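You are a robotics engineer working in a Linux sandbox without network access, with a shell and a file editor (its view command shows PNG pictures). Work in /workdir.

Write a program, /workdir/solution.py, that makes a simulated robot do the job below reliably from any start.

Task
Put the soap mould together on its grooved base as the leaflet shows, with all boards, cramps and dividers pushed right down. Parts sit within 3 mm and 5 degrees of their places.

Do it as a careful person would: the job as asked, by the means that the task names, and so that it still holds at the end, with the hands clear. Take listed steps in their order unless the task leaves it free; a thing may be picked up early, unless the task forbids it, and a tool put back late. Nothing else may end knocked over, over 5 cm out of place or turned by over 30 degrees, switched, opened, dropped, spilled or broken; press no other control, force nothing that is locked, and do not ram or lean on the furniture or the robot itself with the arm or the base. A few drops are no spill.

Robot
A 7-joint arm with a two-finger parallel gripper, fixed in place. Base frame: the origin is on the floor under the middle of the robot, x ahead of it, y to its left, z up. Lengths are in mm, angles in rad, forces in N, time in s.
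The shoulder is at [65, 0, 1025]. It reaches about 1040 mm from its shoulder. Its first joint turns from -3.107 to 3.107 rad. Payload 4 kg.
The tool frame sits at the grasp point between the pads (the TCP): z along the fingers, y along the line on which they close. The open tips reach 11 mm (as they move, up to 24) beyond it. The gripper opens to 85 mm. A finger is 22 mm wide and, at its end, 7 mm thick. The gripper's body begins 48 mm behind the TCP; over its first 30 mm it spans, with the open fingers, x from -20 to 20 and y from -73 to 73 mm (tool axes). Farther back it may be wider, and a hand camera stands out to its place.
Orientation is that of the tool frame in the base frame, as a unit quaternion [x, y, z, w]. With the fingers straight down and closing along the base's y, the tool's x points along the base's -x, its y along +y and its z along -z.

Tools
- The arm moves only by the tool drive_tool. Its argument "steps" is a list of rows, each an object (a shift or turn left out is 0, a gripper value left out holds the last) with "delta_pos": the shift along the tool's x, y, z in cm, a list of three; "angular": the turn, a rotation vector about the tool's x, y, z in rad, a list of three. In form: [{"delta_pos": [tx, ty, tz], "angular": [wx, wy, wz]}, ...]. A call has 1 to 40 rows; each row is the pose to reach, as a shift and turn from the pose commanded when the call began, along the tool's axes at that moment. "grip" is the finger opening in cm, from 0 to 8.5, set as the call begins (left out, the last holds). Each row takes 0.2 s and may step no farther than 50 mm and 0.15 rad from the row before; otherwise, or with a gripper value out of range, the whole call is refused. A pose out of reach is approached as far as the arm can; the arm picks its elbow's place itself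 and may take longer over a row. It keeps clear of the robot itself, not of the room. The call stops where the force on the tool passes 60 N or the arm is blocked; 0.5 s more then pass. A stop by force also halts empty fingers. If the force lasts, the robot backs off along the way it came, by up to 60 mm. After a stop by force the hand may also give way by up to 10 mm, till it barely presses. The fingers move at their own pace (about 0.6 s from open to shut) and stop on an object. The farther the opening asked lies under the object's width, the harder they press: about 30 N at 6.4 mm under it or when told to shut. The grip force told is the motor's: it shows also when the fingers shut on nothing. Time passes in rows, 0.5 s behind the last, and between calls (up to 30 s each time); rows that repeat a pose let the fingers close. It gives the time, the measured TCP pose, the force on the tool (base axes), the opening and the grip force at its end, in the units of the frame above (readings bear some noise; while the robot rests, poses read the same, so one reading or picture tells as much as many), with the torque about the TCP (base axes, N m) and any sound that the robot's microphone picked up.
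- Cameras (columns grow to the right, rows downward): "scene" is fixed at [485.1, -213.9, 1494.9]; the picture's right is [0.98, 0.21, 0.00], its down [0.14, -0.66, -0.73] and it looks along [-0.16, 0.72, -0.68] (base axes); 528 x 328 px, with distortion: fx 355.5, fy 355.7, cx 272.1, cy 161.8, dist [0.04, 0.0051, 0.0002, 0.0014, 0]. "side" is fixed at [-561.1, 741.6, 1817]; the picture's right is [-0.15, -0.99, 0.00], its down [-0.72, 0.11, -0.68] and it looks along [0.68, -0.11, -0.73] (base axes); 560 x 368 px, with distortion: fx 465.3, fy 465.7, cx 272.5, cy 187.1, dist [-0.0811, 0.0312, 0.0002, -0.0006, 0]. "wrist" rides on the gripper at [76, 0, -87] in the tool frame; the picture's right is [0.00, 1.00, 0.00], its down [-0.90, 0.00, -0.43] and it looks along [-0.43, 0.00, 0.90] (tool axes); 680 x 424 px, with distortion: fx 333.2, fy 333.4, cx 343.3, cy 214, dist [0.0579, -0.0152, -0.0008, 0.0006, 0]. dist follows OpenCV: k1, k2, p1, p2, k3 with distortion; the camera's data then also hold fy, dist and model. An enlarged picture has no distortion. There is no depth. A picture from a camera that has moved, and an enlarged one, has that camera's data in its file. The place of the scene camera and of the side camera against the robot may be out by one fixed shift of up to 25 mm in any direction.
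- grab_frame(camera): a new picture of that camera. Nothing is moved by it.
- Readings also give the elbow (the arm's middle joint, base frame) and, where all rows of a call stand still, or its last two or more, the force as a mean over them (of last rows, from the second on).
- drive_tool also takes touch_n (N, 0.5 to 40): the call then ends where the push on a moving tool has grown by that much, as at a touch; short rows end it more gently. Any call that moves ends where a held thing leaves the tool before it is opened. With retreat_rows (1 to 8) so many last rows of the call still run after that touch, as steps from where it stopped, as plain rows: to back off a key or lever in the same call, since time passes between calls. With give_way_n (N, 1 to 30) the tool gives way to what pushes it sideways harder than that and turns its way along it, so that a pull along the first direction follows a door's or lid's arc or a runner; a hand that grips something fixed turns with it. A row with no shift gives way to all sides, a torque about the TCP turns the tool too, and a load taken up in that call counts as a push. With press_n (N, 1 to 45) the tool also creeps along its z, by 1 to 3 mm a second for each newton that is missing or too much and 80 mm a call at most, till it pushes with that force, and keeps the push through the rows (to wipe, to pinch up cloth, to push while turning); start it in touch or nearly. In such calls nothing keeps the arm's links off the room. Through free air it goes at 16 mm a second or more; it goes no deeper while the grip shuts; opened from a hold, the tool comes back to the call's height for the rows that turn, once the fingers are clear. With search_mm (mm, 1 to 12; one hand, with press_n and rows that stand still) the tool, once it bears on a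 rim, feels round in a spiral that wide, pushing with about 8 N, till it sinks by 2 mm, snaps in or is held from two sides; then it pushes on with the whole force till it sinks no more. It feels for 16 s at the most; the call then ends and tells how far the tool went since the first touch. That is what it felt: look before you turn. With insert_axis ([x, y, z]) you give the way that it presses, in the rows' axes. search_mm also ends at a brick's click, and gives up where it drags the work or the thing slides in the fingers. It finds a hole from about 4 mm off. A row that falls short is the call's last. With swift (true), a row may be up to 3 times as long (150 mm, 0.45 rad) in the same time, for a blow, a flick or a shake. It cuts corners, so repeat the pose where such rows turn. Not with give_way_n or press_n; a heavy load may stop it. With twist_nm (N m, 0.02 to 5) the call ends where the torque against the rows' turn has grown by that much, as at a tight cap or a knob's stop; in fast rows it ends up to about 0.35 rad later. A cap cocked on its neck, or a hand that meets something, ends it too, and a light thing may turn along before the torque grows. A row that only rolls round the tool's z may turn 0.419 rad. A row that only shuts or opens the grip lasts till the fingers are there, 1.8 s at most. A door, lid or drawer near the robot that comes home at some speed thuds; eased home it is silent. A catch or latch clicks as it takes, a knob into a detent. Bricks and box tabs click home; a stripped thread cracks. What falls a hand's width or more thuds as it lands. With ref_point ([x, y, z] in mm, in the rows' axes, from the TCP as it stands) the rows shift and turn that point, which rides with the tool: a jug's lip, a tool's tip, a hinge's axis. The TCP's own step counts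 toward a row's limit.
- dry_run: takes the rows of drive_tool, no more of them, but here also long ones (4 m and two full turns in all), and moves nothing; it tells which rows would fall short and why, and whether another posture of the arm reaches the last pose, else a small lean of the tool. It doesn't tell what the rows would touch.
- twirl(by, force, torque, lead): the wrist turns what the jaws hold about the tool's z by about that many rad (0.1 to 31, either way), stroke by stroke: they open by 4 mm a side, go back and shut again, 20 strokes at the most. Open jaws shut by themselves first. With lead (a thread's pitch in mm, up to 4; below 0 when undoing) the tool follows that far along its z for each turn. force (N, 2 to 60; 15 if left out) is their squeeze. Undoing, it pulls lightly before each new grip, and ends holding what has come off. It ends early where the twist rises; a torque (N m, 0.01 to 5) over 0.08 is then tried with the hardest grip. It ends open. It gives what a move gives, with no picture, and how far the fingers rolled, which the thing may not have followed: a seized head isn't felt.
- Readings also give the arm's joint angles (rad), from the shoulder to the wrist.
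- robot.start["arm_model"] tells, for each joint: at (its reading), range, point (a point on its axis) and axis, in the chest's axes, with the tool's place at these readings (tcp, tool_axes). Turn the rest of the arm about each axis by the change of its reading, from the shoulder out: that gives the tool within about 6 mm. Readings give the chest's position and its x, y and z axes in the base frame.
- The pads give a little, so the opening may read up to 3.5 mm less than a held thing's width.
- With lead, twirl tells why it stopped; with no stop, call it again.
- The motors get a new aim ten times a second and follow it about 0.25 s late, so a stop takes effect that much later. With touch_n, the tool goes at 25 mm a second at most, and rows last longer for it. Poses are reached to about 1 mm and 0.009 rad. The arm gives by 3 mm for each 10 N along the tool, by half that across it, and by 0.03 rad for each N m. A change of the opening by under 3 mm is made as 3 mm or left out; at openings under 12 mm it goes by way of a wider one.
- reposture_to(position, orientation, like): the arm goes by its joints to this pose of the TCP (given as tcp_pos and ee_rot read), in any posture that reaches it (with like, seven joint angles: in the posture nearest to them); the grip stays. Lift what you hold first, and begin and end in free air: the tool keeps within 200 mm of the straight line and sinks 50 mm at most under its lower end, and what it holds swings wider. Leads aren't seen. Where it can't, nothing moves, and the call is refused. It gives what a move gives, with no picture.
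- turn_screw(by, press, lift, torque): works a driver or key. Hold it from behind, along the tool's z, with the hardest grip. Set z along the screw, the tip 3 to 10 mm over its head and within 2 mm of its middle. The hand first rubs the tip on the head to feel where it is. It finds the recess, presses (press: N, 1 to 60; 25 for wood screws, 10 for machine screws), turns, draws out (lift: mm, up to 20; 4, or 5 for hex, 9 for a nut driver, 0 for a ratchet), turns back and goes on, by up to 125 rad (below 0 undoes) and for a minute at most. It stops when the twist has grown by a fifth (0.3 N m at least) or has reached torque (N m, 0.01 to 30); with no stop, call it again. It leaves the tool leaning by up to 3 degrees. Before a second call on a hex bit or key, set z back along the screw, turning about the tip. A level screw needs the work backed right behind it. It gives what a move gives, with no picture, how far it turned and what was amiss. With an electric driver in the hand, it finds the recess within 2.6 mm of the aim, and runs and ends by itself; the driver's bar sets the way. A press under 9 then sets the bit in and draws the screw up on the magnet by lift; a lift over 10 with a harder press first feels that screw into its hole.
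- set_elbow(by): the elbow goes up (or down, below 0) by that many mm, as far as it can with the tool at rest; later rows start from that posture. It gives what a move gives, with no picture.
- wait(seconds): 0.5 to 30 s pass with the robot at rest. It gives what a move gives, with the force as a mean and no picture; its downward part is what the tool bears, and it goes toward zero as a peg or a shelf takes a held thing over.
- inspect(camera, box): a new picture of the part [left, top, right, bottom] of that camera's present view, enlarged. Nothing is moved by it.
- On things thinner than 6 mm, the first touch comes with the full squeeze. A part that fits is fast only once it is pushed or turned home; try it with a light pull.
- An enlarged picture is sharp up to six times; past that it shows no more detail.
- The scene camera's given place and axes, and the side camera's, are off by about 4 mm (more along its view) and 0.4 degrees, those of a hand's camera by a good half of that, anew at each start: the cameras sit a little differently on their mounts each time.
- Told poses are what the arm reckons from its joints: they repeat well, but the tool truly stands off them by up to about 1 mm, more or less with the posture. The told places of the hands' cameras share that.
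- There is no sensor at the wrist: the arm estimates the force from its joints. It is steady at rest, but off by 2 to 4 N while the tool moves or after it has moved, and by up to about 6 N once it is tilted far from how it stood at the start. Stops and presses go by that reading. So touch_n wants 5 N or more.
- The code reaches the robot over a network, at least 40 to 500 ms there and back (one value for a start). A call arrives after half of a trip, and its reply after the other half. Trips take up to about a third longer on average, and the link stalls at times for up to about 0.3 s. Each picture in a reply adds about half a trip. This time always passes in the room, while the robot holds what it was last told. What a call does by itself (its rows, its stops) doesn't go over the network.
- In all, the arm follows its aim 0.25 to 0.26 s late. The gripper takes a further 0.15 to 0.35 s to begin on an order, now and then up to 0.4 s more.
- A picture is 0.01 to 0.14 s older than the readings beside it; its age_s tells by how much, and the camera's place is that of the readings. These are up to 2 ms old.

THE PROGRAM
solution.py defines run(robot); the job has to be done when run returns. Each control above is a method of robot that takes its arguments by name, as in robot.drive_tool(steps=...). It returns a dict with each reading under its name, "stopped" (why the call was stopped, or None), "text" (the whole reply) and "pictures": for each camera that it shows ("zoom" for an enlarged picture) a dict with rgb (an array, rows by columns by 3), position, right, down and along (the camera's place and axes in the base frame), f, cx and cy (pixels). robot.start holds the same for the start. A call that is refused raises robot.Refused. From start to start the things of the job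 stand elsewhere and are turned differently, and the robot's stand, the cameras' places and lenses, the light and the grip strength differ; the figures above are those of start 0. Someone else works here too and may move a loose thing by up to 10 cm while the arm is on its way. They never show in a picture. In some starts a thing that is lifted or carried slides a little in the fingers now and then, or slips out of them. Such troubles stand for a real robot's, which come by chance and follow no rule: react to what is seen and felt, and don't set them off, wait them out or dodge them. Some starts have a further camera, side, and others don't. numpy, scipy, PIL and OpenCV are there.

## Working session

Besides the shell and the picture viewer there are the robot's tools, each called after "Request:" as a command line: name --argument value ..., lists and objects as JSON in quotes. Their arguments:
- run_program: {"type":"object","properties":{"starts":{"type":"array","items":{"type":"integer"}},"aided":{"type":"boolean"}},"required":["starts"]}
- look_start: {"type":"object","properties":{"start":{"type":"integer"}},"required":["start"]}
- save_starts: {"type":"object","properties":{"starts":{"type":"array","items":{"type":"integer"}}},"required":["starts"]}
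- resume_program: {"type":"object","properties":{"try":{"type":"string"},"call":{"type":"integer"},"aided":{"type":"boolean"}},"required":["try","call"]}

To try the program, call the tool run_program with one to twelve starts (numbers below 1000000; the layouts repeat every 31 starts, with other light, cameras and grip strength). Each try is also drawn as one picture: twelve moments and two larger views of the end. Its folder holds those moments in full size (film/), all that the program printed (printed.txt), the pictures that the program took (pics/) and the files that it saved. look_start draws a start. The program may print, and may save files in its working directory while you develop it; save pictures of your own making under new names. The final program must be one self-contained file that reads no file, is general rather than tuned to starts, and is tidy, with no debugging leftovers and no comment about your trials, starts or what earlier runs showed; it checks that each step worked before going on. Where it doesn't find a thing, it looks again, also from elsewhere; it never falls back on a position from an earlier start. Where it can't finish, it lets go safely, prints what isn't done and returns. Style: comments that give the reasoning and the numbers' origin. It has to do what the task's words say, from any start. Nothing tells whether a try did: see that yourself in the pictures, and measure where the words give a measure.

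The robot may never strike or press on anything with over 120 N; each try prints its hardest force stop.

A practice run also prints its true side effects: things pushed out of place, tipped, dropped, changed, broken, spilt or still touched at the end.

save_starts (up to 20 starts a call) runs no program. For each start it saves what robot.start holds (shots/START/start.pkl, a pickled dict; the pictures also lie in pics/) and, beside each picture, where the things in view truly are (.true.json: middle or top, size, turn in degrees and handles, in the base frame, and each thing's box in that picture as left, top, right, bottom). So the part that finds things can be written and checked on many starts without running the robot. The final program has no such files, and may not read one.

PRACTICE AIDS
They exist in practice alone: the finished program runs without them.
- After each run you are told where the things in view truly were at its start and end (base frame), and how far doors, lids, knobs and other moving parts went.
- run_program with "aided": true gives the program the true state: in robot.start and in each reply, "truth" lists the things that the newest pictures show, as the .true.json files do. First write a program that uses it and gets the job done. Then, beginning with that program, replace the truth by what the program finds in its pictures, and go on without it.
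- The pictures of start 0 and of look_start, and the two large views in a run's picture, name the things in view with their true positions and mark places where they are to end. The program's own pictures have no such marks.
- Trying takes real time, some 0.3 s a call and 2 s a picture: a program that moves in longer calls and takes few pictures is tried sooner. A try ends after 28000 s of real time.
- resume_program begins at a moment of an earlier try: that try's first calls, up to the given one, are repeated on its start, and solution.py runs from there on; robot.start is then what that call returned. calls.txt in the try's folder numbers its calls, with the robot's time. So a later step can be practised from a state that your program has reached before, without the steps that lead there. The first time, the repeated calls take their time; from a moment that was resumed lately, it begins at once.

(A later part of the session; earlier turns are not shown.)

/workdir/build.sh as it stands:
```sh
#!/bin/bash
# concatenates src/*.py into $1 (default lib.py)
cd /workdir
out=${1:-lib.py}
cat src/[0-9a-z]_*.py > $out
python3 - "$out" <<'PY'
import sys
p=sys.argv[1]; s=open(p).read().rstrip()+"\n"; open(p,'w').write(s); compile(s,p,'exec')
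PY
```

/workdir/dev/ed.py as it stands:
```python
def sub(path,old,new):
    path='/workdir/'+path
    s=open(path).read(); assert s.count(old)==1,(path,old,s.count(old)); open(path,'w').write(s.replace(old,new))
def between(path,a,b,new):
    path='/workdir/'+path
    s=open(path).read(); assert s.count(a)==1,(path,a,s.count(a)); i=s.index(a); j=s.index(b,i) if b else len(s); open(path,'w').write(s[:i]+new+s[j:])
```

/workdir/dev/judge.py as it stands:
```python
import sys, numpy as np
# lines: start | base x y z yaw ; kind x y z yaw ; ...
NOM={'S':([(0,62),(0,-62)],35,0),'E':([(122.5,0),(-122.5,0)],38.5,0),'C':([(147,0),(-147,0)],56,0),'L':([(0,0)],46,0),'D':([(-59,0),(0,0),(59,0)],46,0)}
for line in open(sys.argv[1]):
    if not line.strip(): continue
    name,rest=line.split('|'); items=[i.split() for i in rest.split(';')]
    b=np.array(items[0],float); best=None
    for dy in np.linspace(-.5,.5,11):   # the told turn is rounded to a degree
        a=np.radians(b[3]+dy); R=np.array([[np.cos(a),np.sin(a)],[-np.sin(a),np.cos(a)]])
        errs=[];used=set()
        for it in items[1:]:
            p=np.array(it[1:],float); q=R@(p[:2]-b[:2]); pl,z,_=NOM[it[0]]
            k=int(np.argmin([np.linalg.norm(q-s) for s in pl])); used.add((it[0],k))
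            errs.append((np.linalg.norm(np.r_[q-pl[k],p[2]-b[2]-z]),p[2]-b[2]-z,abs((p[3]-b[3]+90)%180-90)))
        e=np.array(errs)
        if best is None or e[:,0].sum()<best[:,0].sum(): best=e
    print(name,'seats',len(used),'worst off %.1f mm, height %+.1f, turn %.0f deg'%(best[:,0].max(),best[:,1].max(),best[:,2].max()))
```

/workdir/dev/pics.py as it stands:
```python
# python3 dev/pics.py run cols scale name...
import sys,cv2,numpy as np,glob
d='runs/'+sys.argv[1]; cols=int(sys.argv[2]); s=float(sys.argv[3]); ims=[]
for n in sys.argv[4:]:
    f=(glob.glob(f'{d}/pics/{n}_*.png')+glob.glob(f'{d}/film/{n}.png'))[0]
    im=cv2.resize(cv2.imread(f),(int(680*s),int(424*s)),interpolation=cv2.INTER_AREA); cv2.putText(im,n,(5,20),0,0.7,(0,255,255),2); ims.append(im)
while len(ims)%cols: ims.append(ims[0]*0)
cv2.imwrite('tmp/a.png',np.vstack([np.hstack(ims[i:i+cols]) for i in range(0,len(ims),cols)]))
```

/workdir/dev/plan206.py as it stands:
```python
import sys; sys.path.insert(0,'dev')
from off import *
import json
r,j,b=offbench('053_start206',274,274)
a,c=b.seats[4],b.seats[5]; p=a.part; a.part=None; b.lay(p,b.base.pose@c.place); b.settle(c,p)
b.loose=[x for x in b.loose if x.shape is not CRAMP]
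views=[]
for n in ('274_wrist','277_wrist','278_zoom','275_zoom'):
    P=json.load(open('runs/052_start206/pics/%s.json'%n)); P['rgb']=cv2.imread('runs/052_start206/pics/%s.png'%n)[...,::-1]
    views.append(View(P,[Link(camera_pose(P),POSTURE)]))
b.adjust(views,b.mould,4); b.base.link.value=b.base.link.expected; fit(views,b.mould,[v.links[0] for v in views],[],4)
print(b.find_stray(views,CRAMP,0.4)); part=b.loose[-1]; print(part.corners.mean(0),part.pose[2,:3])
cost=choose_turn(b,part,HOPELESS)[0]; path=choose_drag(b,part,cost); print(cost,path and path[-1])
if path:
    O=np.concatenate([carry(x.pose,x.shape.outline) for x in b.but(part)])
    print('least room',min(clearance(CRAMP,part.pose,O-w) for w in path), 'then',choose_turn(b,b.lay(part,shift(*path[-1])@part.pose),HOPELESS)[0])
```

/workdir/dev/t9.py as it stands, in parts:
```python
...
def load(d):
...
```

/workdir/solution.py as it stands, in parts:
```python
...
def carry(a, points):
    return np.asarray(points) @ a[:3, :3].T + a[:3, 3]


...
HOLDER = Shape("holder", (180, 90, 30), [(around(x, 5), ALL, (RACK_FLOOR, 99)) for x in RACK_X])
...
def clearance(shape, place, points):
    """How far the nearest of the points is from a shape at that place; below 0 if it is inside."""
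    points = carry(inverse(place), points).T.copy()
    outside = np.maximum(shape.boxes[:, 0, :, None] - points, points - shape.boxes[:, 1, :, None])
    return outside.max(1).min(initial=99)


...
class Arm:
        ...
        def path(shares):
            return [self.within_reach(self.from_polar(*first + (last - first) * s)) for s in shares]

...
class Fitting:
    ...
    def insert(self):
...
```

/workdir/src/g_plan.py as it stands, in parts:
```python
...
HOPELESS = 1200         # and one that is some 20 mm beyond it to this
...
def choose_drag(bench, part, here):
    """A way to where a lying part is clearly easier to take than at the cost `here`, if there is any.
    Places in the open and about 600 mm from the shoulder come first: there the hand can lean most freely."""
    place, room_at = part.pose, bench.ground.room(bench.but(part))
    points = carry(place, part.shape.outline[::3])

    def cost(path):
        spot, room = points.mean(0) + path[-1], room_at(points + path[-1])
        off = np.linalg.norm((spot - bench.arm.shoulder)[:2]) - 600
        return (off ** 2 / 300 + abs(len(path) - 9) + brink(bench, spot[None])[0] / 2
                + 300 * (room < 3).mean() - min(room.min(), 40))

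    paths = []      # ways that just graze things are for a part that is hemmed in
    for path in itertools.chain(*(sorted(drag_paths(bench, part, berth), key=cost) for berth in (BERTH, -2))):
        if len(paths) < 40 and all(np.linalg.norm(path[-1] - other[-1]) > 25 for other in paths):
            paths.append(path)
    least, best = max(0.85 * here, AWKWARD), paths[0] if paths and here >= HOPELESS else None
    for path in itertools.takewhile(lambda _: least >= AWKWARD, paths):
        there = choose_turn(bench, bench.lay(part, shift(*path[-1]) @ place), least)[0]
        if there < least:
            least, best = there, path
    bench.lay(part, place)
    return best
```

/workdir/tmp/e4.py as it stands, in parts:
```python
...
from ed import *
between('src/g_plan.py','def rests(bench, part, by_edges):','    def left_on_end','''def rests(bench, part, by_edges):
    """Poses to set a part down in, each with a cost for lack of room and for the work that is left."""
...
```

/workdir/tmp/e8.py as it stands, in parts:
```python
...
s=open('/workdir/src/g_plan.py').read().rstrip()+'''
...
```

```bash
cd /workdir && python3 - <<'EOF'
import sys; sys.path.insert(0,'dev')
from ed import *
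sub('src/g_plan.py','''    points = carry(place, part.shape.outline[::3])

    def cost(path):''','''    points = carry(place, part.shape.outline[::3])
    if here < HOPELESS and bench.holder and clearance(HOLDER, bench.holder.pose, points - (0, 0, 5)) < -2:
        return None     # it rests on the holder, and might take that along

    def cost(path):''')
EOF
./build.sh && ./build.sh solution.py && awk 'length>120' solution.py; python3 dev/plan206.py; python3 -m pyflakes solution.py 2>&1 | head -3; sed -n '/^QUARTERS/,/^def all_grasps/p;/^def fingers_on/,/^# The job/p' solution.py; cp -r src bak/src_056
```

```text
True
[308.26288836 383.58018169 745.42671607] [ 6.33764191e-04 -9.99953020e-01 -9.67248362e-03]
674.1199315295534 [-313.41915243  218.55991145    0.        ]
least room 10.20652372616064 then 105.07512464475772
python3.13: No module named pyflakes
QUARTERS = np.arange(4) * np.pi / 2
AWKWARD = 400           # a cost; a plain turn comes to about 100, one at the very end of the reach to this
HOPELESS = 1200         # and one that is some 20 mm beyond it to this
OVERHEAD = 130.0        # mm; from so high over the bench, clear of all that stands on it, a part is set down
BERTH = 10.0        # mm between a part that is drawn along and other things, since it may swivel a little


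def all_grasps(shape):
def fingers_on(bench, part):
    """The tool's pose with the shut fingers on a lying part: over its middle, so that it doesn't
    tip, and turned so that the hand has room."""
    arm, shape = bench.arm, part.shape
    point = carry(part.pose, (0, 0, shape.height - shape.core.height / 2)) + (0, 0, shape.width / 2)
    bearing, others = arm.polar(shift(*point) @ DOWN)[0], obstacles(bench.but(part), point)
    tools = [arm.pointing(point, bearing + yaw) for yaw in sorted(np.arange(-4, 5) * np.pi / 8, key=abs)]
    return max(tools, key=lambda tool: min(clearance(Hand(0), tool, others), 2 * BERTH))


def drag_paths(bench, part, berth):
    """The shortest ways, in up to 40 steps of 10 mm, on which a lying part and the hand on it keep that
    far off all other things. What they are nearer to at first, they may slide along, within 2.5 mm."""
    hand, tool, place = Hand(0), fingers_on(bench, part), part.pose
    bodies, points = bench.but(part), carry(place, part.shape.outline[::3])
    others = np.concatenate([carry(body.pose, body.shape.outline) for body in bodies])

    def way(cell):
        return at_level(10 * cell * np.exp(1j * heading(place)), 0)

    def rooms(cell):
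        # No point gets deep into a thin divider, so the test is made both ways.
        moved, near = points + way(cell), others - way(cell)
        near = near[abs(near - tool[:3, 3]).max(1) < part.shape.length / 2 + 60]
        return np.array([min(clearance(body.shape, body.pose, moved) for body in bodies),
                         clearance(part.shape, place, near), clearance(hand, tool, near),
                         bench.ground.inland(moved).min() + 10])    # shadows widen the unknown things by so much

    queue, tried = [(0, [], rooms(0))], {0}
    for cell, path, most in queue:
        for new in [cell + step for step in (1, -1, 1j, -1j, 1 + 1j, 1 - 1j, 1j - 1, -1 - 1j)]:
            if new not in tried and len(path) < 40:
                tried.add(new)
                if ((room := rooms(new)) > np.minimum(most - 2.5, berth)).all():
                    queue.append((new, path + [way(new)], np.maximum(most, room)))
    return [path for _, path, _ in queue if len(path) > 1]


def choose_drag(bench, part, here):
    """A way to where a lying part is clearly easier to take than at the cost `here`, if there is any.
    Places in the open and about 600 mm from the shoulder come first: there the hand can lean most freely."""
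    place, room_at = part.pose, bench.ground.room(bench.but(part))
    points = carry(place, part.shape.outline[::3])
    if here < HOPELESS and bench.holder and clearance(HOLDER, bench.holder.pose, points - (0, 0, 5)) < -2:
        return None     # it rests on the holder, and might take that along

    def cost(path):
        spot, room = points.mean(0) + path[-1], room_at(points + path[-1])
        off = np.linalg.norm((spot - bench.arm.shoulder)[:2]) - 600
        return (off ** 2 / 300 + abs(len(path) - 9) + brink(bench, spot[None])[0] / 2
                + 300 * (room < 3).mean() - min(room.min(), 40))

    paths = []      # ways that just graze things are for a part that is hemmed in
    for path in itertools.chain(*(sorted(drag_paths(bench, part, berth), key=cost) for berth in (BERTH, -2))):
        if len(paths) < 40 and all(np.linalg.norm(path[-1] - other[-1]) > 25 for other in paths):
            paths.append(path)
    least, best = max(0.85 * here, AWKWARD), paths[0] if paths and here >= HOPELESS else None
    for path in itertools.takewhile(lambda _: least >= AWKWARD, paths):
        there = choose_turn(bench, bench.lay(part, shift(*path[-1]) @ place), least)[0]
        if there < least:
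            least, best = there, path
    bench.lay(part, place)
    return best


# ---------------------------------------------------------------------------------------------
# The job
```

Request:
run_program --starts '[212,213,214,215,216,217,218,219,220,221,222,223]'

```text
start 212: the program ran to its end; ended at 698 s after 487 calls; force stops 0; side effects: none; picture: runs/056_start212/film.png
truly, at the start (base frame, mm): grooved mould base middle [556.0, 137.0, 745.0], turned -82.0 degrees; long mould side middle [544.0, 360.0, 765.0], turned 5.0 degrees; short mould end middle [392.0, 430.0, 761.0], turned -86.0 degrees; dark wooden cramp middle [404.0, -5.0, 756.0], turned 16.0 degrees; long mould side middle [525.0, 411.0, 765.0], turned 6.0 degrees; short mould end middle [415.0, 525.0, 761.0], turned 160.0 degrees; dark wooden cramp middle [380.0, 185.0, 756.0], turned 5.0 degrees; long white divider middle [527.0, -161.0, 777.0], turned -16.0 degrees; short white divider middle [515.0, -205.0, 777.0], turned -106.0 degrees; short white divider middle [503.0, -248.0, 777.0], turned -106.0 degrees; short white divider middle [491.0, -291.0, 777.0], turned -106.0 degrees; divider holder middle [509.0, -226.0, 749.0], turned -106.0 degrees
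truly, at the end (base frame, mm): grooved mould base middle [556.0, 137.0, 745.0], turned -82.0 degrees; long mould side middle [494.0, 128.0, 780.0], turned -82.0 degrees; short mould end middle [537.0, 258.0, 784.0], turned -82.0 degrees; dark wooden cramp middle [534.0, 282.0, 801.0], turned 98.0 degrees; long mould side middle [616.0, 146.0, 780.0], turned 98.0 degrees; short mould end middle [573.0, 15.0, 784.0], turned 98.0 degrees; dark wooden cramp middle [577.0, -9.0, 801.0], turned 98.0 degrees; long white divider middle [555.0, 138.0, 791.0], turned 98.0 degrees; short white divider middle [555.0, 138.0, 791.0], turned -81.0 degrees; short white divider middle [546.0, 196.0, 791.0], turned -82.0 degrees; short white divider middle [564.0, 79.0, 791.0], turned -81.0 degrees; divider holder middle [509.0, -226.0, 749.0], turned -106.0 degrees

start 213: the program ran to its end; ended at 662 s after 494 calls; force stops 0; side effects: none; picture: runs/056_start213/film.png
truly, at the start (base frame, mm): grooved mould base middle [472.0, 495.0, 756.0], turned -41.0 degrees; long mould side middle [260.0, 623.0, 777.0], turned 47.0 degrees; short mould end middle [46.0, 598.0, 773.0], turned 55.0 degrees; dark wooden cramp middle [466.0, 262.0, 767.0], turned -139.0 degrees; long mould side middle [208.0, 630.0, 777.0], turned 45.0 degrees; short mould end middle [144.0, 718.0, 773.0], turned -57.0 degrees; dark wooden cramp middle [288.0, 438.0, 767.0], turned 12.0 degrees; long white divider middle [647.0, 302.0, 788.0], turned 69.0 degrees; short white divider middle [689.0, 286.0, 788.0], turned -21.0 degrees; short white divider middle [731.0, 270.0, 788.0], turned -21.0 degrees; short white divider middle [773.0, 254.0, 788.0], turned -21.0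 degrees; divider holder middle [710.0, 278.0, 760.0], turned -21.0 degrees
truly, at the end (base frame, mm): grooved mould base middle [472.0, 496.0, 756.0], turned -41.0 degrees; long mould side middle [513.0, 543.0, 792.0], turned 139.0 degrees; short mould end middle [380.0, 578.0, 795.0], turned -41.0 degrees; dark wooden cramp middle [362.0, 594.0, 813.0], turned -41.0 degrees; long mould side middle [431.0, 450.0, 792.0], turned -41.0 degrees; short mould end middle [564.0, 415.0, 795.0], turned 139.0 degrees; dark wooden cramp middle [582.0, 399.0, 813.0], turned -41.0 degrees; long white divider middle [472.0, 496.0, 802.0], turned 139.0 degrees; short white divider middle [517.0, 457.0, 803.0], turned -41.0 degrees; short white divider middle [428.0, 535.0, 803.0], turned -41.0 degrees; short white divider middle [473.0, 496.0, 802.0], turned -41.0 degrees; divider holder middle [710.0, 278.0, 760.0], turned -21.0 degrees; leaflet middle [654.0, 676.0, 878.0], turned -48.0 degrees

start 214: the program ran to its end; ended at 697 s after 525 calls; force stops 0; side effects: none; picture: runs/056_start214/film.png
truly, at the start (base frame, mm): grooved mould base middle [430.0, 532.0, 759.0], turned -51.0 degrees; long mould side middle [240.0, 657.0, 779.0], turned 42.0 degrees; short mould end middle [139.0, 689.0, 776.0], turned -46.0 degrees; dark wooden cramp middle [319.0, 383.0, 770.0], turned 7.0 degrees; long mould side middle [157.0, 656.0, 779.0], turned 42.0 degrees; short mould end middle [116.0, 794.0, 776.0], turned -8.0 degrees; dark wooden cramp middle [190.0, 498.0, 770.0], turned 159.0 degrees; long white divider middle [564.0, 310.0, 791.0], turned 63.0 degrees; short white divider middle [605.0, 289.0, 791.0], turned -27.0 degrees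; short white divider middle [645.0, 269.0, 791.0], turned -27.0 degrees; short white divider middle [685.0, 249.0, 791.0], turned -27.0 degrees; divider holder middle [625.0, 279.0, 763.0], turned -27.0 degrees
truly, at the end (base frame, mm): grooved mould base middle [430.0, 533.0, 759.0], turned -51.0 degrees; long mould side middle [478.0, 572.0, 794.0], turned 129.0 degrees; short mould end middle [508.0, 439.0, 798.0], turned 129.0 degrees; dark wooden cramp middle [523.0, 419.0, 815.0], turned 129.0 degrees; long mould side middle [382.0, 494.0, 794.0], turned -51.0 degrees; short mould end middle [353.0, 629.0, 798.0], turned -51.0 degrees; dark wooden cramp middle [338.0, 648.0, 815.0], turned -51.0 degrees; long white divider middle [430.0, 535.0, 805.0], turned 129.0 degrees; short white divider middle [467.0, 489.0, 805.0], turned -50.0 degrees; short white divider middle [392.0, 580.0, 805.0], turned -51.0 degrees; short white divider middle [430.0, 534.0, 805.0], turned -51.0 degrees; divider holder middle [625.0, 279.0, 763.0], turned -27.0 degrees; leaflet middle [624.0, 688.0, 881.0], turned -43.0 degrees

start 215: the program ran to its end; ended at 743 s after 487 calls; force stops 0; side effects: none; picture: runs/056_start215/film.png
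truly, at the start (base frame, mm): grooved mould base middle [434.0, 493.0, 761.0], turned -37.0 degrees; long mould side middle [223.0, 616.0, 781.0], turned 46.0 degrees; short mould end middle [60.0, 652.0, 777.0], turned -163.0 degrees; dark wooden cramp middle [358.0, 265.0, 772.0], turned 49.0 degrees; long mould side middle [216.0, 665.0, 781.0], turned 47.0 degrees; short mould end middle [118.0, 705.0, 777.0], turned 67.0 degrees; dark wooden cramp middle [249.0, 462.0, 772.0], turned 46.0 degrees; long white divider middle [571.0, 286.0, 793.0], turned 41.0 degrees; short white divider middle [600.0, 252.0, 793.0], turned -49.0 degrees; short white divider middle [630.0, 218.0, 793.0], turned -49.0 degrees; short white divider middle [660.0, 184.0, 793.0], turned -49.0 degrees; divider holder middle [615.0, 235.0, 765.0], turned -49.0 degrees
truly, at the end (base frame, mm): grooved mould base middle [434.0, 494.0, 761.0], turned -37.0 degrees; long mould side middle [397.0, 444.0, 796.0], turned -37.0 degrees; short mould end middle [533.0, 421.0, 799.0], turned 143.0 degrees; dark wooden cramp middle [316.0, 582.0, 817.0], turned -37.0 degrees; long mould side middle [471.0, 544.0, 796.0], turned 143.0 degrees; short mould end middle [335.0, 568.0, 799.0], turned -37.0 degrees; dark wooden cramp middle [552.0, 406.0, 817.0], turned -37.0 degrees; long white divider middle [433.0, 495.0, 807.0], turned 143.0 degrees; short white divider middle [386.0, 530.0, 807.0], turned -36.0 degrees; short white divider middle [433.0, 495.0, 807.0], turned -37.0 degrees; short white divider middle [480.0, 460.0, 807.0], turned -37.0 degrees; divider holder middle [615.0, 235.0, 765.0], turned -49.0 degrees

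start 216: the program ran to its end; ended at 510 s after 451 calls; force stops 0; side effects: none; picture: runs/056_start216/film.png
truly, at the start (base frame, mm): grooved mould base middle [559.0, 205.0, 752.0], turned -77.0 degrees; long mould side middle [544.0, 432.0, 772.0], turned 4.0 degrees; short mould end middle [367.0, 264.0, 768.0], turned -180.0 degrees; dark wooden cramp middle [418.0, 87.0, 763.0], turned -168.0 degrees; long mould side middle [514.0, 483.0, 772.0], turned 7.0 degrees; short mould end middle [607.0, 580.0, 768.0], turned -55.0 degrees; dark wooden cramp middle [408.0, 296.0, 763.0], turned 6.0 degrees; long white divider middle [642.0, -59.0, 784.0], turned 15.0 degrees; short white divider middle [653.0, -102.0, 784.0], turned -75.0 degrees; short white divider middle [664.0, -146.0, 784.0], turned -75.0 degrees; short white divider middle [676.0, -190.0, 784.0], turned -75.0 degrees
truly, at the end (base frame, mm): grooved mould base middle [559.0, 205.0, 752.0], turned -77.0 degrees; long mould side middle [620.0, 218.0, 787.0], turned 103.0 degrees; short mould end middle [587.0, 85.0, 790.0], turned 103.0 degrees; dark wooden cramp middle [592.0, 61.0, 808.0], turned 103.0 degrees; long mould side middle [498.0, 191.0, 787.0], turned -77.0 degrees; short mould end middle [532.0, 325.0, 790.0], turned -77.0 degrees; dark wooden cramp middle [526.0, 348.0, 808.0], turned 103.0 degrees; long white divider middle [559.0, 206.0, 798.0], turned -77.0 degrees; short white divider middle [559.0, 205.0, 798.0], turned -77.0 degrees; short white divider middle [573.0, 148.0, 798.0], turned -77.0 degrees; short white divider middle [546.0, 263.0, 798.0], turned -77.0 degrees; divider holder middle [658.0, -124.0, 756.0], turned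 -75.0 degrees

start 217: the program ran to its end; ended at 860 s after 674 calls; force stops 0; side effects: none; picture: runs/056_start217/film.png
truly, at the start (base frame, mm): grooved mould base middle [446.0, 563.0, 759.0], turned -46.0 degrees; long mould side middle [242.0, 668.0, 779.0], turned 53.0 degrees; short mould end middle [53.0, 782.0, 775.0], turned 26.0 degrees; dark wooden cramp middle [412.0, 373.0, 770.0], turned 66.0 degrees; long mould side middle [187.0, 683.0, 779.0], turned 49.0 degrees; short mould end middle [97.0, 676.0, 775.0], turned -35.0 degrees; dark wooden cramp middle [271.0, 522.0, 770.0], turned 44.0 degrees; long white divider middle [594.0, 336.0, 791.0], turned 32.0 degrees; short white divider middle [618.0, 298.0, 791.0], turned -58.0 degrees; short white divider middle [641.0, 260.0, 791.0], turned -58.0 degrees; short white divider middle [665.0, 221.0, 791.0], turned -58.0 degrees; divider holder middle [630.0, 279.0, 763.0], turned -58.0 degrees
truly, at the end (base frame, mm): grooved mould base middle [446.0, 563.0, 759.0], turned -46.0 degrees; long mould side middle [402.0, 520.0, 794.0], turned -46.0 degrees; short mould end middle [361.0, 651.0, 797.0], turned -45.0 degrees; dark wooden cramp middle [344.0, 669.0, 815.0], turned 134.0 degrees; long mould side middle [491.0, 607.0, 794.0], turned 134.0 degrees; short mould end middle [533.0, 476.0, 797.0], turned 134.0 degrees; dark wooden cramp middle [549.0, 458.0, 815.0], turned 134.0 degrees; long white divider middle [447.0, 563.0, 805.0], turned 134.0 degrees; short white divider middle [406.0, 605.0, 805.0], turned -45.0 degrees; short white divider middle [447.0, 563.0, 805.0], turned -45.0 degrees; short white divider middle [489.0, 521.0, 805.0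], turned -45.0 degrees; divider holder middle [630.0, 279.0, 763.0], turned -58.0 degrees

start 218: the program ran to its end; ended at 820 s after 504 calls; force stops 0; side effects: none; picture: runs/056_start218/film.png
truly, at the start (base frame, mm): grooved mould base middle [440.0, 413.0, 741.0], turned -52.0 degrees; long mould side middle [267.0, 551.0, 761.0], turned 42.0 degrees; short mould end middle [117.0, 669.0, 758.0], turned 151.0 degrees; dark wooden cramp middle [398.0, 257.0, 752.0], turned 40.0 degrees; long mould side middle [230.0, 600.0, 761.0], turned 39.0 degrees; short mould end middle [274.0, 785.0, 758.0], turned 174.0 degrees; dark wooden cramp middle [229.0, 369.0, 752.0], turned 55.0 degrees; long white divider middle [597.0, 164.0, 773.0], turned 61.0 degrees; short white divider middle [636.0, 143.0, 773.0], turned -29.0 degrees; short white divider middle [676.0, 121.0, 773.0], turned -29.0 degrees; short white divider middle [715.0, 99.0, 773.0], turned -29.0 degrees
truly, at the end (base frame, mm): grooved mould base middle [440.0, 413.0, 741.0], turned -52.0 degrees; long mould side middle [490.0, 451.0, 776.0], turned 128.0 degrees; short mould end middle [365.0, 510.0, 780.0], turned -53.0 degrees; dark wooden cramp middle [350.0, 529.0, 797.0], turned 127.0 degrees; long mould side middle [391.0, 375.0, 776.0], turned -52.0 degrees; short mould end middle [515.0, 316.0, 780.0], turned 127.0 degrees; dark wooden cramp middle [530.0, 297.0, 797.0], turned 128.0 degrees; long white divider middle [440.0, 414.0, 787.0], turned -52.0 degrees; short white divider middle [476.0, 367.0, 787.0], turned -53.0 degrees; short white divider middle [404.0, 460.0, 787.0], turned 128.0 degrees; short white divider middle [440.0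, 413.0, 787.0], turned 128.0 degrees; divider holder middle [655.0, 132.0, 745.0], turned -29.0 degrees

start 219: the program ran to its end; ended at 546 s after 498 calls; force stops 0; side effects: none; picture: runs/056_start219/film.png
truly, at the start (base frame, mm): grooved mould base middle [473.0, 441.0, 760.0], turned -39.0 degrees; long mould side middle [291.0, 584.0, 780.0], turned 50.0 degrees; short mould end middle [210.0, 741.0, 777.0], turned 40.0 degrees; dark wooden cramp middle [471.0, 235.0, 771.0], turned 64.0 degrees; long mould side middle [283.0, 661.0, 780.0], turned 49.0 degrees; short mould end middle [132.0, 637.0, 777.0], turned 121.0 degrees; dark wooden cramp middle [280.0, 387.0, 771.0], turned 15.0 degrees; long white divider middle [639.0, 201.0, 792.0], turned 53.0 degrees; short white divider middle [675.0, 174.0, 792.0], turned -37.0 degrees; short white divider middle [711.0, 147.0, 792.0], turned -37.0 degrees; short white divider middle [747.0, 120.0, 792.0], turned -37.0 degrees; divider holder middle [693.0, 161.0, 764.0], turned -37.0 degrees; leaflet middle [650.0, 589.0, 882.0], turned -46.0 degrees
truly, at the end (base frame, mm): grooved mould base middle [473.0, 441.0, 760.0], turned -39.0 degrees; long mould side middle [512.0, 490.0, 795.0], turned 141.0 degrees; short mould end middle [569.0, 365.0, 799.0], turned 141.0 degrees; dark wooden cramp middle [587.0, 350.0, 816.0], turned -39.0 degrees; long mould side middle [434.0, 393.0, 795.0], turned -39.0 degrees; short mould end middle [377.0, 519.0, 799.0], turned -39.0 degrees; dark wooden cramp middle [358.0, 534.0, 816.0], turned -39.0 degrees; long white divider middle [472.0, 443.0, 806.0], turned 141.0 degrees; short white divider middle [427.0,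 480.0, 806.0], turned -39.0 degrees; short white divider middle [472.0, 442.0, 806.0], turned 142.0 degrees; short white divider middle [518.0, 406.0, 806.0], turned -39.0 degrees; divider holder middle [692.0, 161.0, 764.0], turned -37.0 degrees; leaflet middle [650.0, 589.0, 882.0], turned -46.0 degrees

start 220: the program ran to its end; ended at 509 s after 514 calls; force stops 0; side effects: none; picture: runs/056_start220/film.png
truly, at the start (base frame, mm): grooved mould base middle [510.0, 441.0, 749.0], turned -48.0 degrees; long mould side middle [360.0, 598.0, 769.0], turned 38.0 degrees; short mould end middle [248.0, 768.0, 765.0], turned 162.0 degrees; dark wooden cramp middle [428.0, 260.0, 760.0], turned 38.0 degrees; long mould side middle [327.0, 617.0, 769.0], turned 40.0 degrees; short mould end middle [256.0, 625.0, 765.0], turned 143.0 degrees; dark wooden cramp middle [312.0, 410.0, 760.0], turned 41.0 degrees; long white divider middle [642.0, 189.0, 781.0], turned 51.0 degrees; short white divider middle [676.0, 160.0, 781.0], turned -39.0 degrees; short white divider middle [711.0, 132.0, 781.0], turned -39.0 degrees; short white divider middle [746.0, 103.0, 781.0], turned -39.0 degrees; divider holder middle [694.0, 146.0, 753.0], turned -39.0 degrees
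truly, at the end (base frame, mm): grooved mould base middle [510.0, 441.0, 749.0], turned -48.0 degrees; long mould side middle [557.0, 483.0, 784.0], turned 132.0 degrees; short mould end middle [594.0, 351.0, 788.0], turned 132.0 degrees; dark wooden cramp middle [609.0, 332.0, 805.0], turned 132.0 degrees; long mould side middle [465.0, 399.0, 784.0], turned -48.0 degrees; short mould end middle [428.0, 532.0, 788.0], turned -48.0 degrees; dark wooden cramp middle [412.0, 550.0, 805.0], turned -48.0 degrees; long white divider middle [511.0, 441.0, 795.0], turned -48.0 degrees; short white divider middle [471.0, 485.0, 795.0], turned -48.0 degrees; short white divider middle [551.0, 398.0, 795.0], turned -48.0 degrees; short white divider middle [511.0, 441.0, 795.0], turned -48.0 degrees; divider holder middle [694.0, 146.0, 753.0], turned -40.0 degrees; leaflet middle [775.0, 553.0, 871.0], turned -29.0 degrees

start 221: the program ran to its end; ended at 1100 s after 818 calls; force stops 0; side effects: none; picture: runs/056_start221/film.png
truly, at the start (base frame, mm): grooved mould base middle [344.0, 476.0, 751.0], turned -40.0 degrees; long mould side middle [188.0, 625.0, 771.0], turned 47.0 degrees; short mould end middle [52.0, 607.0, 767.0], turned -30.0 degrees; dark wooden cramp middle [269.0, 316.0, 762.0], turned 45.0 degrees; long mould side middle [143.0, 629.0, 771.0], turned 49.0 degrees; short mould end middle [19.0, 743.0, 767.0], turned -80.0 degrees; dark wooden cramp middle [195.0, 441.0, 762.0], turned 48.0 degrees; long white divider middle [564.0, 306.0, 783.0], turned 49.0 degrees; short white divider middle [598.0, 276.0, 783.0], turned -41.0 degrees; short white divider middle [632.0, 247.0, 783.0], turned -41.0 degrees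; short white divider middle [666.0, 218.0, 783.0], turned -41.0 degrees
truly, at the end (base frame, mm): grooved mould base middle [344.0, 476.0, 751.0], turned -40.0 degrees; long mould side middle [305.0, 428.0, 786.0], turned -40.0 degrees; short mould end middle [250.0, 554.0, 789.0], turned -39.0 degrees; dark wooden cramp middle [231.0, 570.0, 807.0], turned -39.0 degrees; long mould side middle [383.0, 524.0, 786.0], turned 140.0 degrees; short mould end middle [439.0, 398.0, 789.0], turned 141.0 degrees; dark wooden cramp middle [457.0, 382.0, 807.0], turned 141.0 degrees; long white divider middle [345.0, 476.0, 797.0], turned -40.0 degrees; short white divider middle [345.0, 476.0, 797.0], turned -40.0 degrees; short white divider middle [390.0, 438.0, 797.0], turned -40.0 degrees; short white divider middle [299.0, 513.0, 797.0], turned -40.0 degrees; divider holder middle [615.0, 262.0, 755.0], turned -41.0 degrees

start 222: the program ran to its end; ended at 471 s after 438 calls; force stops 0; side effects: none; picture: runs/056_start222/film.png
truly, at the start (base frame, mm): grooved mould base middle [531.0, 377.0, 743.0], turned -52.0 degrees; long mould side middle [395.0, 570.0, 763.0], turned 45.0 degrees; short mould end middle [105.0, 598.0, 760.0], turned -151.0 degrees; dark wooden cramp middle [450.0, 179.0, 754.0], turned 32.0 degrees; long mould side middle [360.0, 639.0, 763.0], turned 43.0 degrees; short mould end middle [202.0, 709.0, 760.0], turned -1.0 degrees; dark wooden cramp middle [322.0, 339.0, 754.0], turned 53.0 degrees; long white divider middle [696.0, 173.0, 775.0], turned 33.0 degrees; short white divider middle [720.0, 135.0, 775.0], turned -57.0 degrees; short white divider middle [745.0, 97.0, 775.0], turned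 -57.0 degrees; short white divider middle [770.0, 60.0, 775.0], turned -57.0 degrees; divider holder middle [733.0, 116.0, 747.0], turned -57.0 degrees
truly, at the end (base frame, mm): grooved mould base middle [531.0, 377.0, 743.0], turned -52.0 degrees; long mould side middle [579.0, 416.0, 778.0], turned 128.0 degrees; short mould end middle [607.0, 281.0, 782.0], turned 128.0 degrees; dark wooden cramp middle [623.0, 262.0, 799.0], turned 128.0 degrees; long mould side middle [482.0, 339.0, 778.0], turned -51.0 degrees; short mould end middle [455.0, 474.0, 782.0], turned -52.0 degrees; dark wooden cramp middle [439.0, 492.0, 800.0], turned 128.0 degrees; long white divider middle [532.0, 377.0, 789.0], turned -52.0 degrees; short white divider middle [531.0, 377.0, 789.0], turned -51.0 degrees; short white divider middle [495.0, 423.0, 789.0], turned 129.0 degrees; short white divider middle [568.0, 330.0, 789.0], turned -51.0 degrees; divider holder middle [733.0, 116.0, 747.0], turned -57.0 degrees

start 223: the program ran to its end; ended at 649 s after 484 calls; force stops 0; side effects: none; picture: runs/056_start223/film.png
truly, at the start (base frame, mm): grooved mould base middle [660.0, 180.0, 758.0], turned -87.0 degrees; long mould side middle [650.0, 414.0, 778.0], turned 9.0 degrees; short mould end middle [478.0, 542.0, 774.0], turned 158.0 degrees; dark wooden cramp middle [503.0, 173.0, 769.0], turned 2.0 degrees; long mould side middle [654.0, 468.0, 778.0], turned 7.0 degrees; short mould end middle [634.0, 628.0, 774.0], turned 111.0 degrees; dark wooden cramp middle [532.0, 277.0, 769.0], turned 5.0 degrees; long white divider middle [676.0, -59.0, 790.0], turned 20.0 degrees; short white divider middle [692.0, -101.0, 790.0],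 turned -70.0 degrees; short white divider middle [707.0, -143.0, 790.0], turned -70.0 degrees; short white divider middle [723.0, -185.0, 790.0], turned -70.0 degrees; divider holder middle [700.0, -122.0, 762.0], turned -70.0 degrees
truly, at the end (base frame, mm): grooved mould base middle [660.0, 180.0, 758.0], turned -87.0 degrees; long mould side middle [722.0, 184.0, 793.0], turned 93.0 degrees; short mould end middle [654.0, 304.0, 796.0], turned -87.0 degrees; dark wooden cramp middle [668.0, 34.0, 814.0], turned 93.0 degrees; long mould side middle [598.0, 177.0, 793.0], turned -87.0 degrees; short mould end middle [667.0, 58.0, 796.0], turned 93.0 degrees; dark wooden cramp middle [652.0, 327.0, 814.0], turned 93.0 degrees; long white divider middle [661.0, 181.0, 804.0], turned -87.0 degrees; short white divider middle [664.0, 122.0, 804.0], turned -87.0 degrees; short white divider middle [658.0, 240.0, 804.0], turned 93.0 degrees; short white divider middle [661.0, 181.0, 804.0], turned -87.0 degrees; divider holder middle [700.0, -122.0, 762.0], turned -70.0 degrees
```

```bash
cd /workdir && cat > tmp/056.txt <<'EOF'
212|556 137 745 -82;S 494 128 780 -82;E 537 258 784 -82;C 534 282 801 98;S 616 146 780 98;E 573 15 784 98;C 577 -9 801 98;L 555 138 791 98;D 555 138 791 -81;D 546 196 791 -82;D 564 79 791 -81
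213|472 496 756 -41;S 513 543 792 139;E 380 578 795 -41;C 362 594 813 -41;S 431 450 792 -41;E 564 415 795 139;C 582 399 813 -41;L 472 496 802 139;D 517 457 803 -41;D 428 535 803 -41;D 473 496 802 -41
214|430 533 759 -51;S 478 572 794 129;E 508 439 798 129;C 523 419 815 129;S 382 494 794 -51;E 353 629 798 -51;C 338 648 815 -51;L 430 535 805 129;D 467 489 805 -50;D 392 580 805 -51;D 430 534 805 -51
215|434 494 761 -37;S 397 444 796 -37;E 533 421 799 143;C 316 582 817 -37;S 471 544 796 143;E 335 568 799 -37;C 552 406 817 -37;L 433 495 807 143;D 386 530 807 -36;D 433 495 807 -37;D 480 460 807 -37
216|559 205 752 -77;S 620 218 787 103;E 587 85 790 103;C 592 61 808 103;S 498 191 787 -77;E 532 325 790 -77;C 526 348 808 103;L 559 206 798 -77;D 559 205 798 -77;D 573 148 798 -77;D 546 263 798 -77
217|446 563 759 -46;S 402 520 794 -46;E 361 651 797 -45;C 344 669 815 134;S 491 607 794 134;E 533 476 797 134;C 549 458 815 134;L 447 563 805 134;D 406 605 805 -45;D 447 563 805 -45;D 489 521 805 -45
218|440 413 741 -52;S 490 451 776 128;E 365 510 780 -53;C 350 529 797 127;S 391 375 776 -52;E 515 316 780 127;C 530 297 797 128;L 440 414 787 -52;D 476 367 787 -53;D 404 460 787 128;D 440 413 787 128
219|473 441 760 -39;S 512 490 795 141;E 569 365 799 141;C 587 350 816 -39;S 434 393 795 -39;E 377 519 799 -39;C 358 534 816 -39;L 472 443 806 141;D 427 480 806 -39;D 472 442 806 142;D 518 406 806 -39
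220|510 441 749 -48;S 557 483 784 132;E 594 351 788 132;C 609 332 805 132;S 465 399 784 -48;E 428 532 788 -48;C 412 550 805 -48;L 511 441 795 -48;D 471 485 795 -48;D 551 398 795 -48;D 511 441 795 -48
221|344 476 751 -40;S 305 428 786 -40;E 250 554 789 -39;C 231 570 807 -39;S 383 524 786 140;E 439 398 789 141;C 457 382 807 141;L 345 476 797 -40;D 345 476 797 -40;D 390 438 797 -40;D 299 513 797 -40
222|531 377 743 -52;S 579 416 778 128;E 607 281 782 128;C 623 262 799 128;S 482 339 778 -51;E 455 474 782 -52;C 439 492 800 128;L 532 377 789 -52;D 531 377 789 -51;D 495 423 789 129;D 568 330 789 -51
223|660 180 758 -87;S 722 184 793 93;E 654 304 796 -87;C 668 34 814 93;S 598 177 793 -87;E 667 58 796 93;C 652 327 814 93;L 661 181 804 -87;D 664 122 804 -87;D 658 240 804 93;D 661 181 804 -87
EOF
python3 dev/judge.py tmp/056.txt; cat runs/056_*/printed.txt | wc -c; cmp solution.py runs/056_start223/solution.py && echo same
cat > dev/surveys.py <<'EOF'
# the surveys of clean runs, with the last picture before each and the first of each
import sys,glob,json,os,cv2,numpy as np
ims=[];ends=[]
for d in sorted(glob.glob('runs/%s_*'%sys.argv[1])):
    F=sorted(glob.glob(d+'/pics/*_wrist.json'),key=lambda f:int(os.path.basename(f).split('_')[0])); P=[json.load(open(f)) for f in F]
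    z0=P[2]['position'][2]; hi=[p['along'][2]<-0.995 and p['position'][2]>z0-15 for p in P]
    S=[i for i in range(12,len(P)) if all(hi[i:i+4]) and not any(hi[i-3:i])]
    print(d,[os.path.basename(F[i])[:3] for i in S])
    for i in S:
        for k in (i-1,i+1):
            im=cv2.resize(cv2.imread(F[k][:-4]+'png'),None,fx=.42,fy=.42,interpolation=3); cv2.putText(im,d[-3:]+' '+os.path.basename(F[k])[:3],(3,16),0,.55,(0,255,255),2); ims.append(im)
    fl=sorted(glob.glob(d+'/film/*.png'))
    for f in (fl[0],fl[-1]):
        im=cv2.resize(cv2.imread(f),(400,250),interpolation=3); cv2.putText(im,d[-3:],(3,16),0,.55,(0,255,255),2); ends.append(im)
for L,c,n in ((ims,6,'a'),(ends,4,'b')):
    while len(L)%c: L.append(L[0]*0)
    cv2.imwrite('tmp/%s.png'%n,np.vstack([np.hstack(L[i:i+c]) for i in range(0,len(L),c)]))
EOF
python3 dev/surveys.py 056
```

```text
212 seats 10 worst off 1.5 mm, height +0.5, turn 1 deg
213 seats 10 worst off 1.3 mm, height +1.0, turn 0 deg
214 seats 10 worst off 2.0 mm, height +0.5, turn 1 deg
215 seats 10 worst off 1.8 mm, height +0.0, turn 1 deg
216 seats 10 worst off 1.0 mm, height +0.0, turn 0 deg
217 seats 10 worst off 1.7 mm, height +0.0, turn 1 deg
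218 seats 10 worst off 1.0 mm, height +0.5, turn 1 deg
219 seats 10 worst off 2.2 mm, height +0.5, turn 1 deg
220 seats 10 worst off 1.9 mm, height +0.5, turn 0 deg
221 seats 10 worst off 1.0 mm, height +0.0, turn 1 deg
222 seats 10 worst off 1.3 mm, height +1.0, turn 1 deg
223 seats 10 worst off 1.9 mm, height +0.0, turn 0 deg
0
same
runs/056_start212 []
runs/056_start213 []
runs/056_start214 ['100']
runs/056_start215 ['256', '455']
runs/056_start216 []
runs/056_start217 ['051', '239', '312']
runs/056_start218 []
runs/056_start219 []
runs/056_start220 []
runs/056_start221 ['166', '388', '422', '490', '575']
runs/056_start222 []
runs/056_start223 []
```

View /workdir/tmp/a.png

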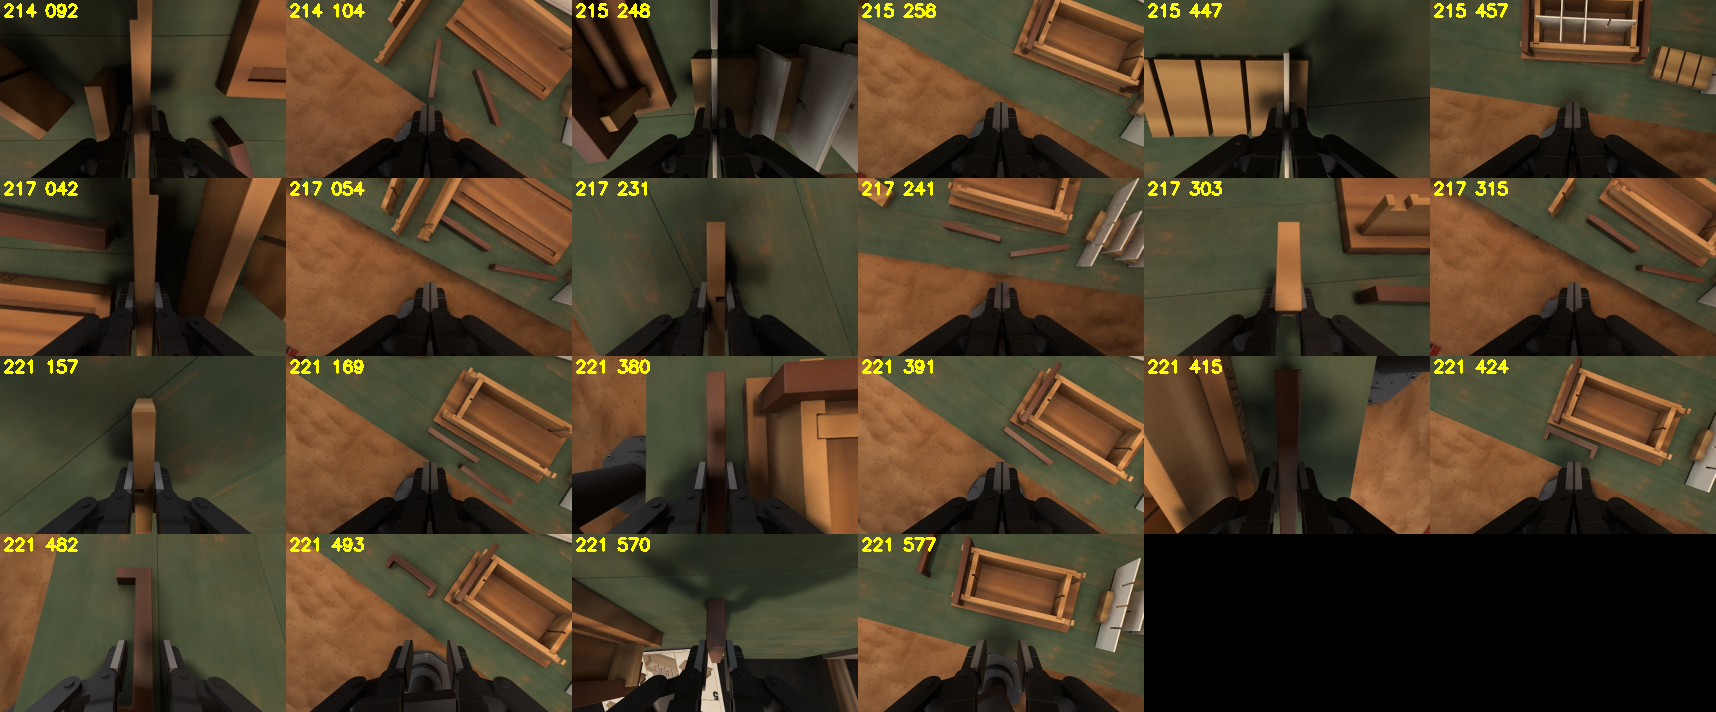

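View /workdir/tmp/b.png

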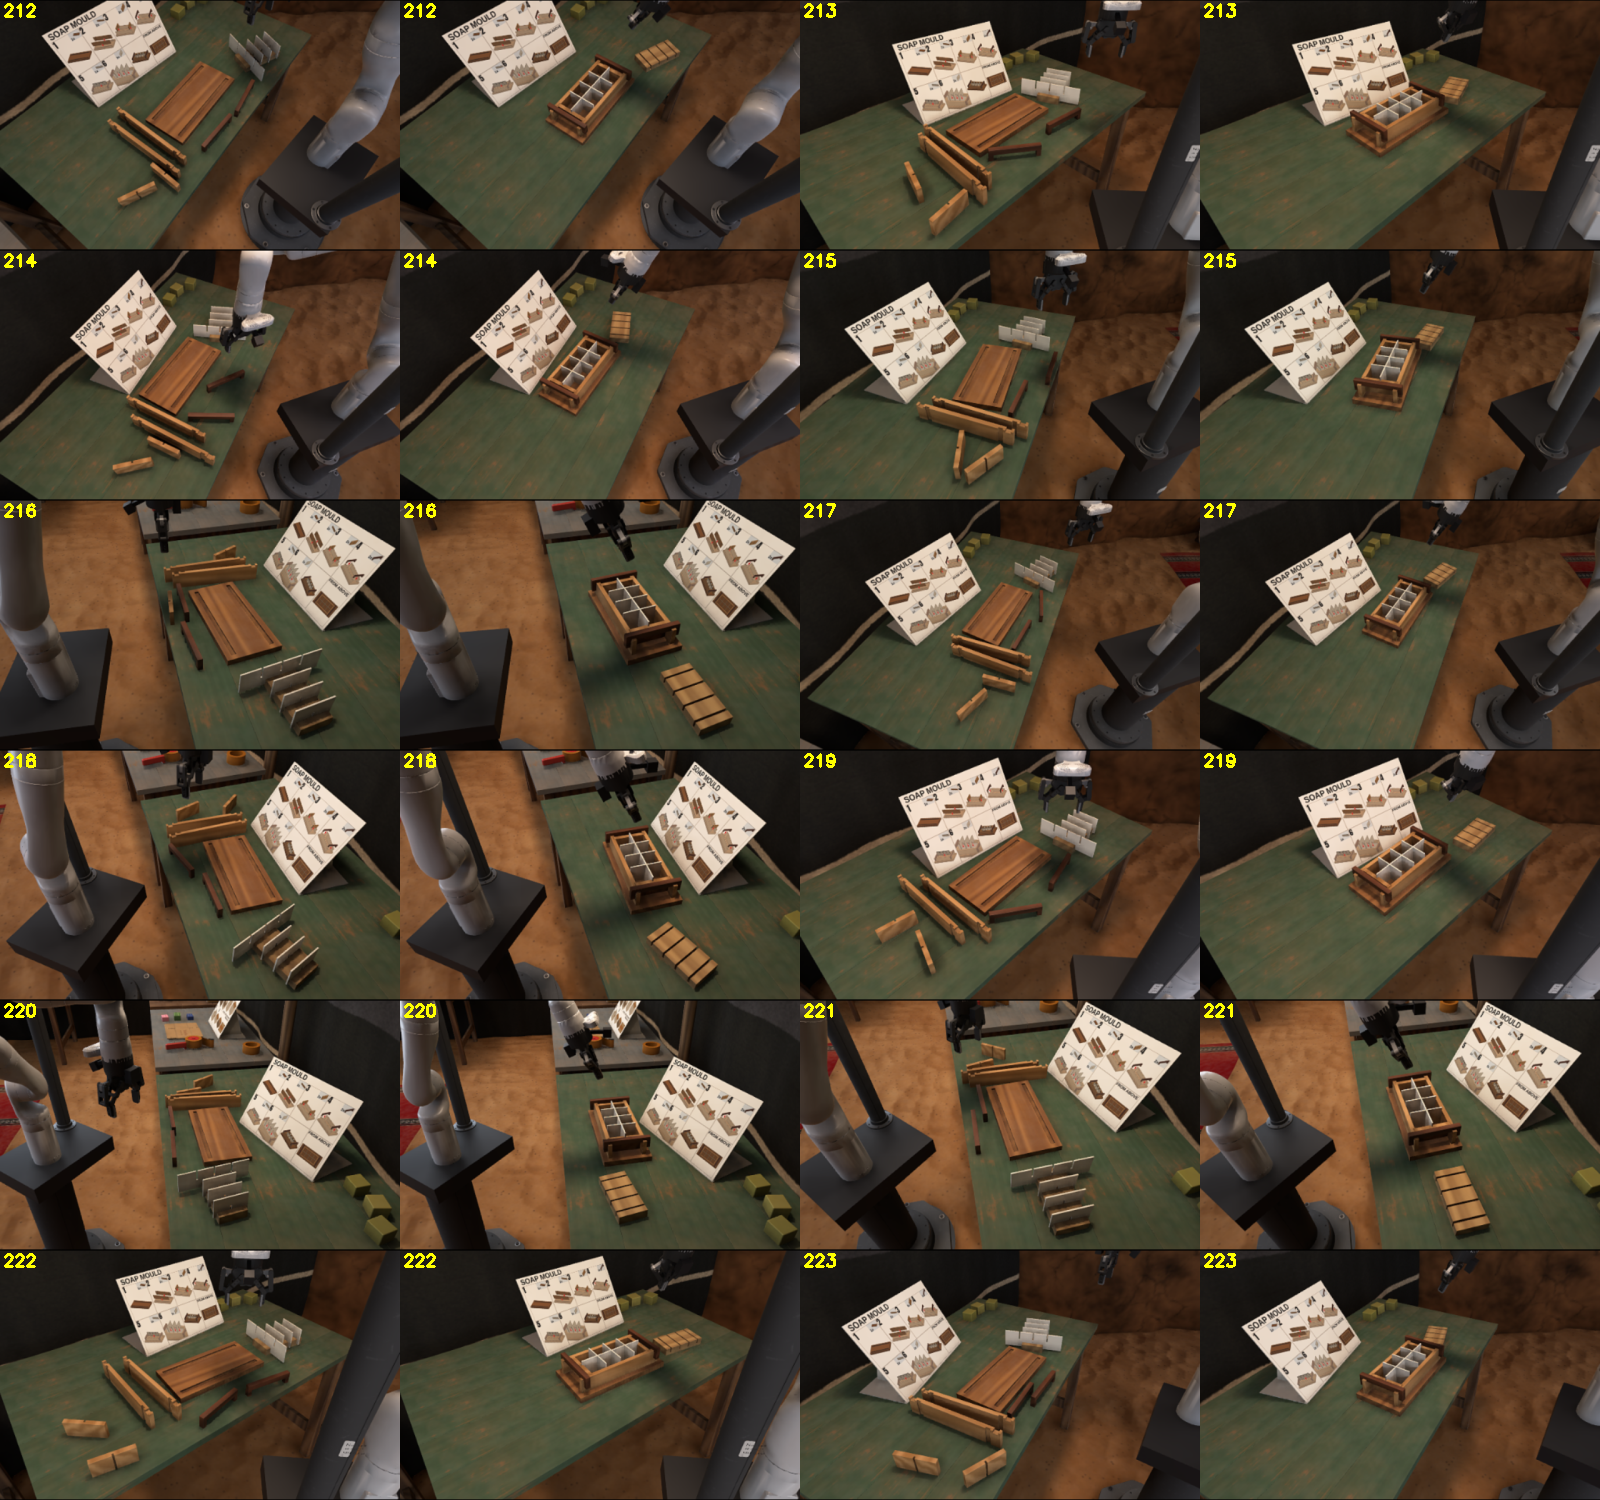

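```bash
cd /workdir && ls runs/056_start221/pics/*.png | xargs -n1 basename | sed 's/.png//' | awk -F_ '$1>=436 && $1<=600' | tr '\n' ' '; L=$(ls runs/056_start221/pics/*.png | xargs -n1 basename | awk -F_ '($1>=478 && $1<=489)||($1>=560 && $1<=574)||($1>=591 && $1<=597){print $1}'); python3 dev/pics.py 056_start221 5 0.45 $L
```

```text
437_wrist 439_wrist 440_zoom 442_wrist 443_zoom 444_zoom 453_wrist 455_wrist 457_wrist 459_wrist 461_wrist 464_wrist 466_wrist 468_wrist 470_wrist 471_zoom 473_wrist 474_zoom 475_zoom 479_wrist 480_zoom 482_wrist 483_zoom 490_wrist 493_wrist 496_wrist 498_wrist 500_wrist 503_wrist 505_wrist 507_wrist 509_wrist 510_zoom 512_wrist 513_zoom 514_zoom 517_wrist 518_zoom 520_wrist 521_zoom 523_wrist 524_zoom 527_wrist 528_zoom 531_wrist 532_zoom 534_wrist 535_zoom 539_wrist 545_wrist 546_zoom 548_wrist 549_zoom 551_wrist 552_zoom 554_wrist 555_zoom 558_wrist 559_zoom 561_wrist 563_wrist 564_zoom 565_wrist 567_zoom 570_wrist 575_wrist 577_wrist 579_wrist 581_wrist 583_wrist 585_wrist 587_wrist 589_wrist 593_wrist 595_wrist 597_wrist 599_wrist 600_zoom 
```

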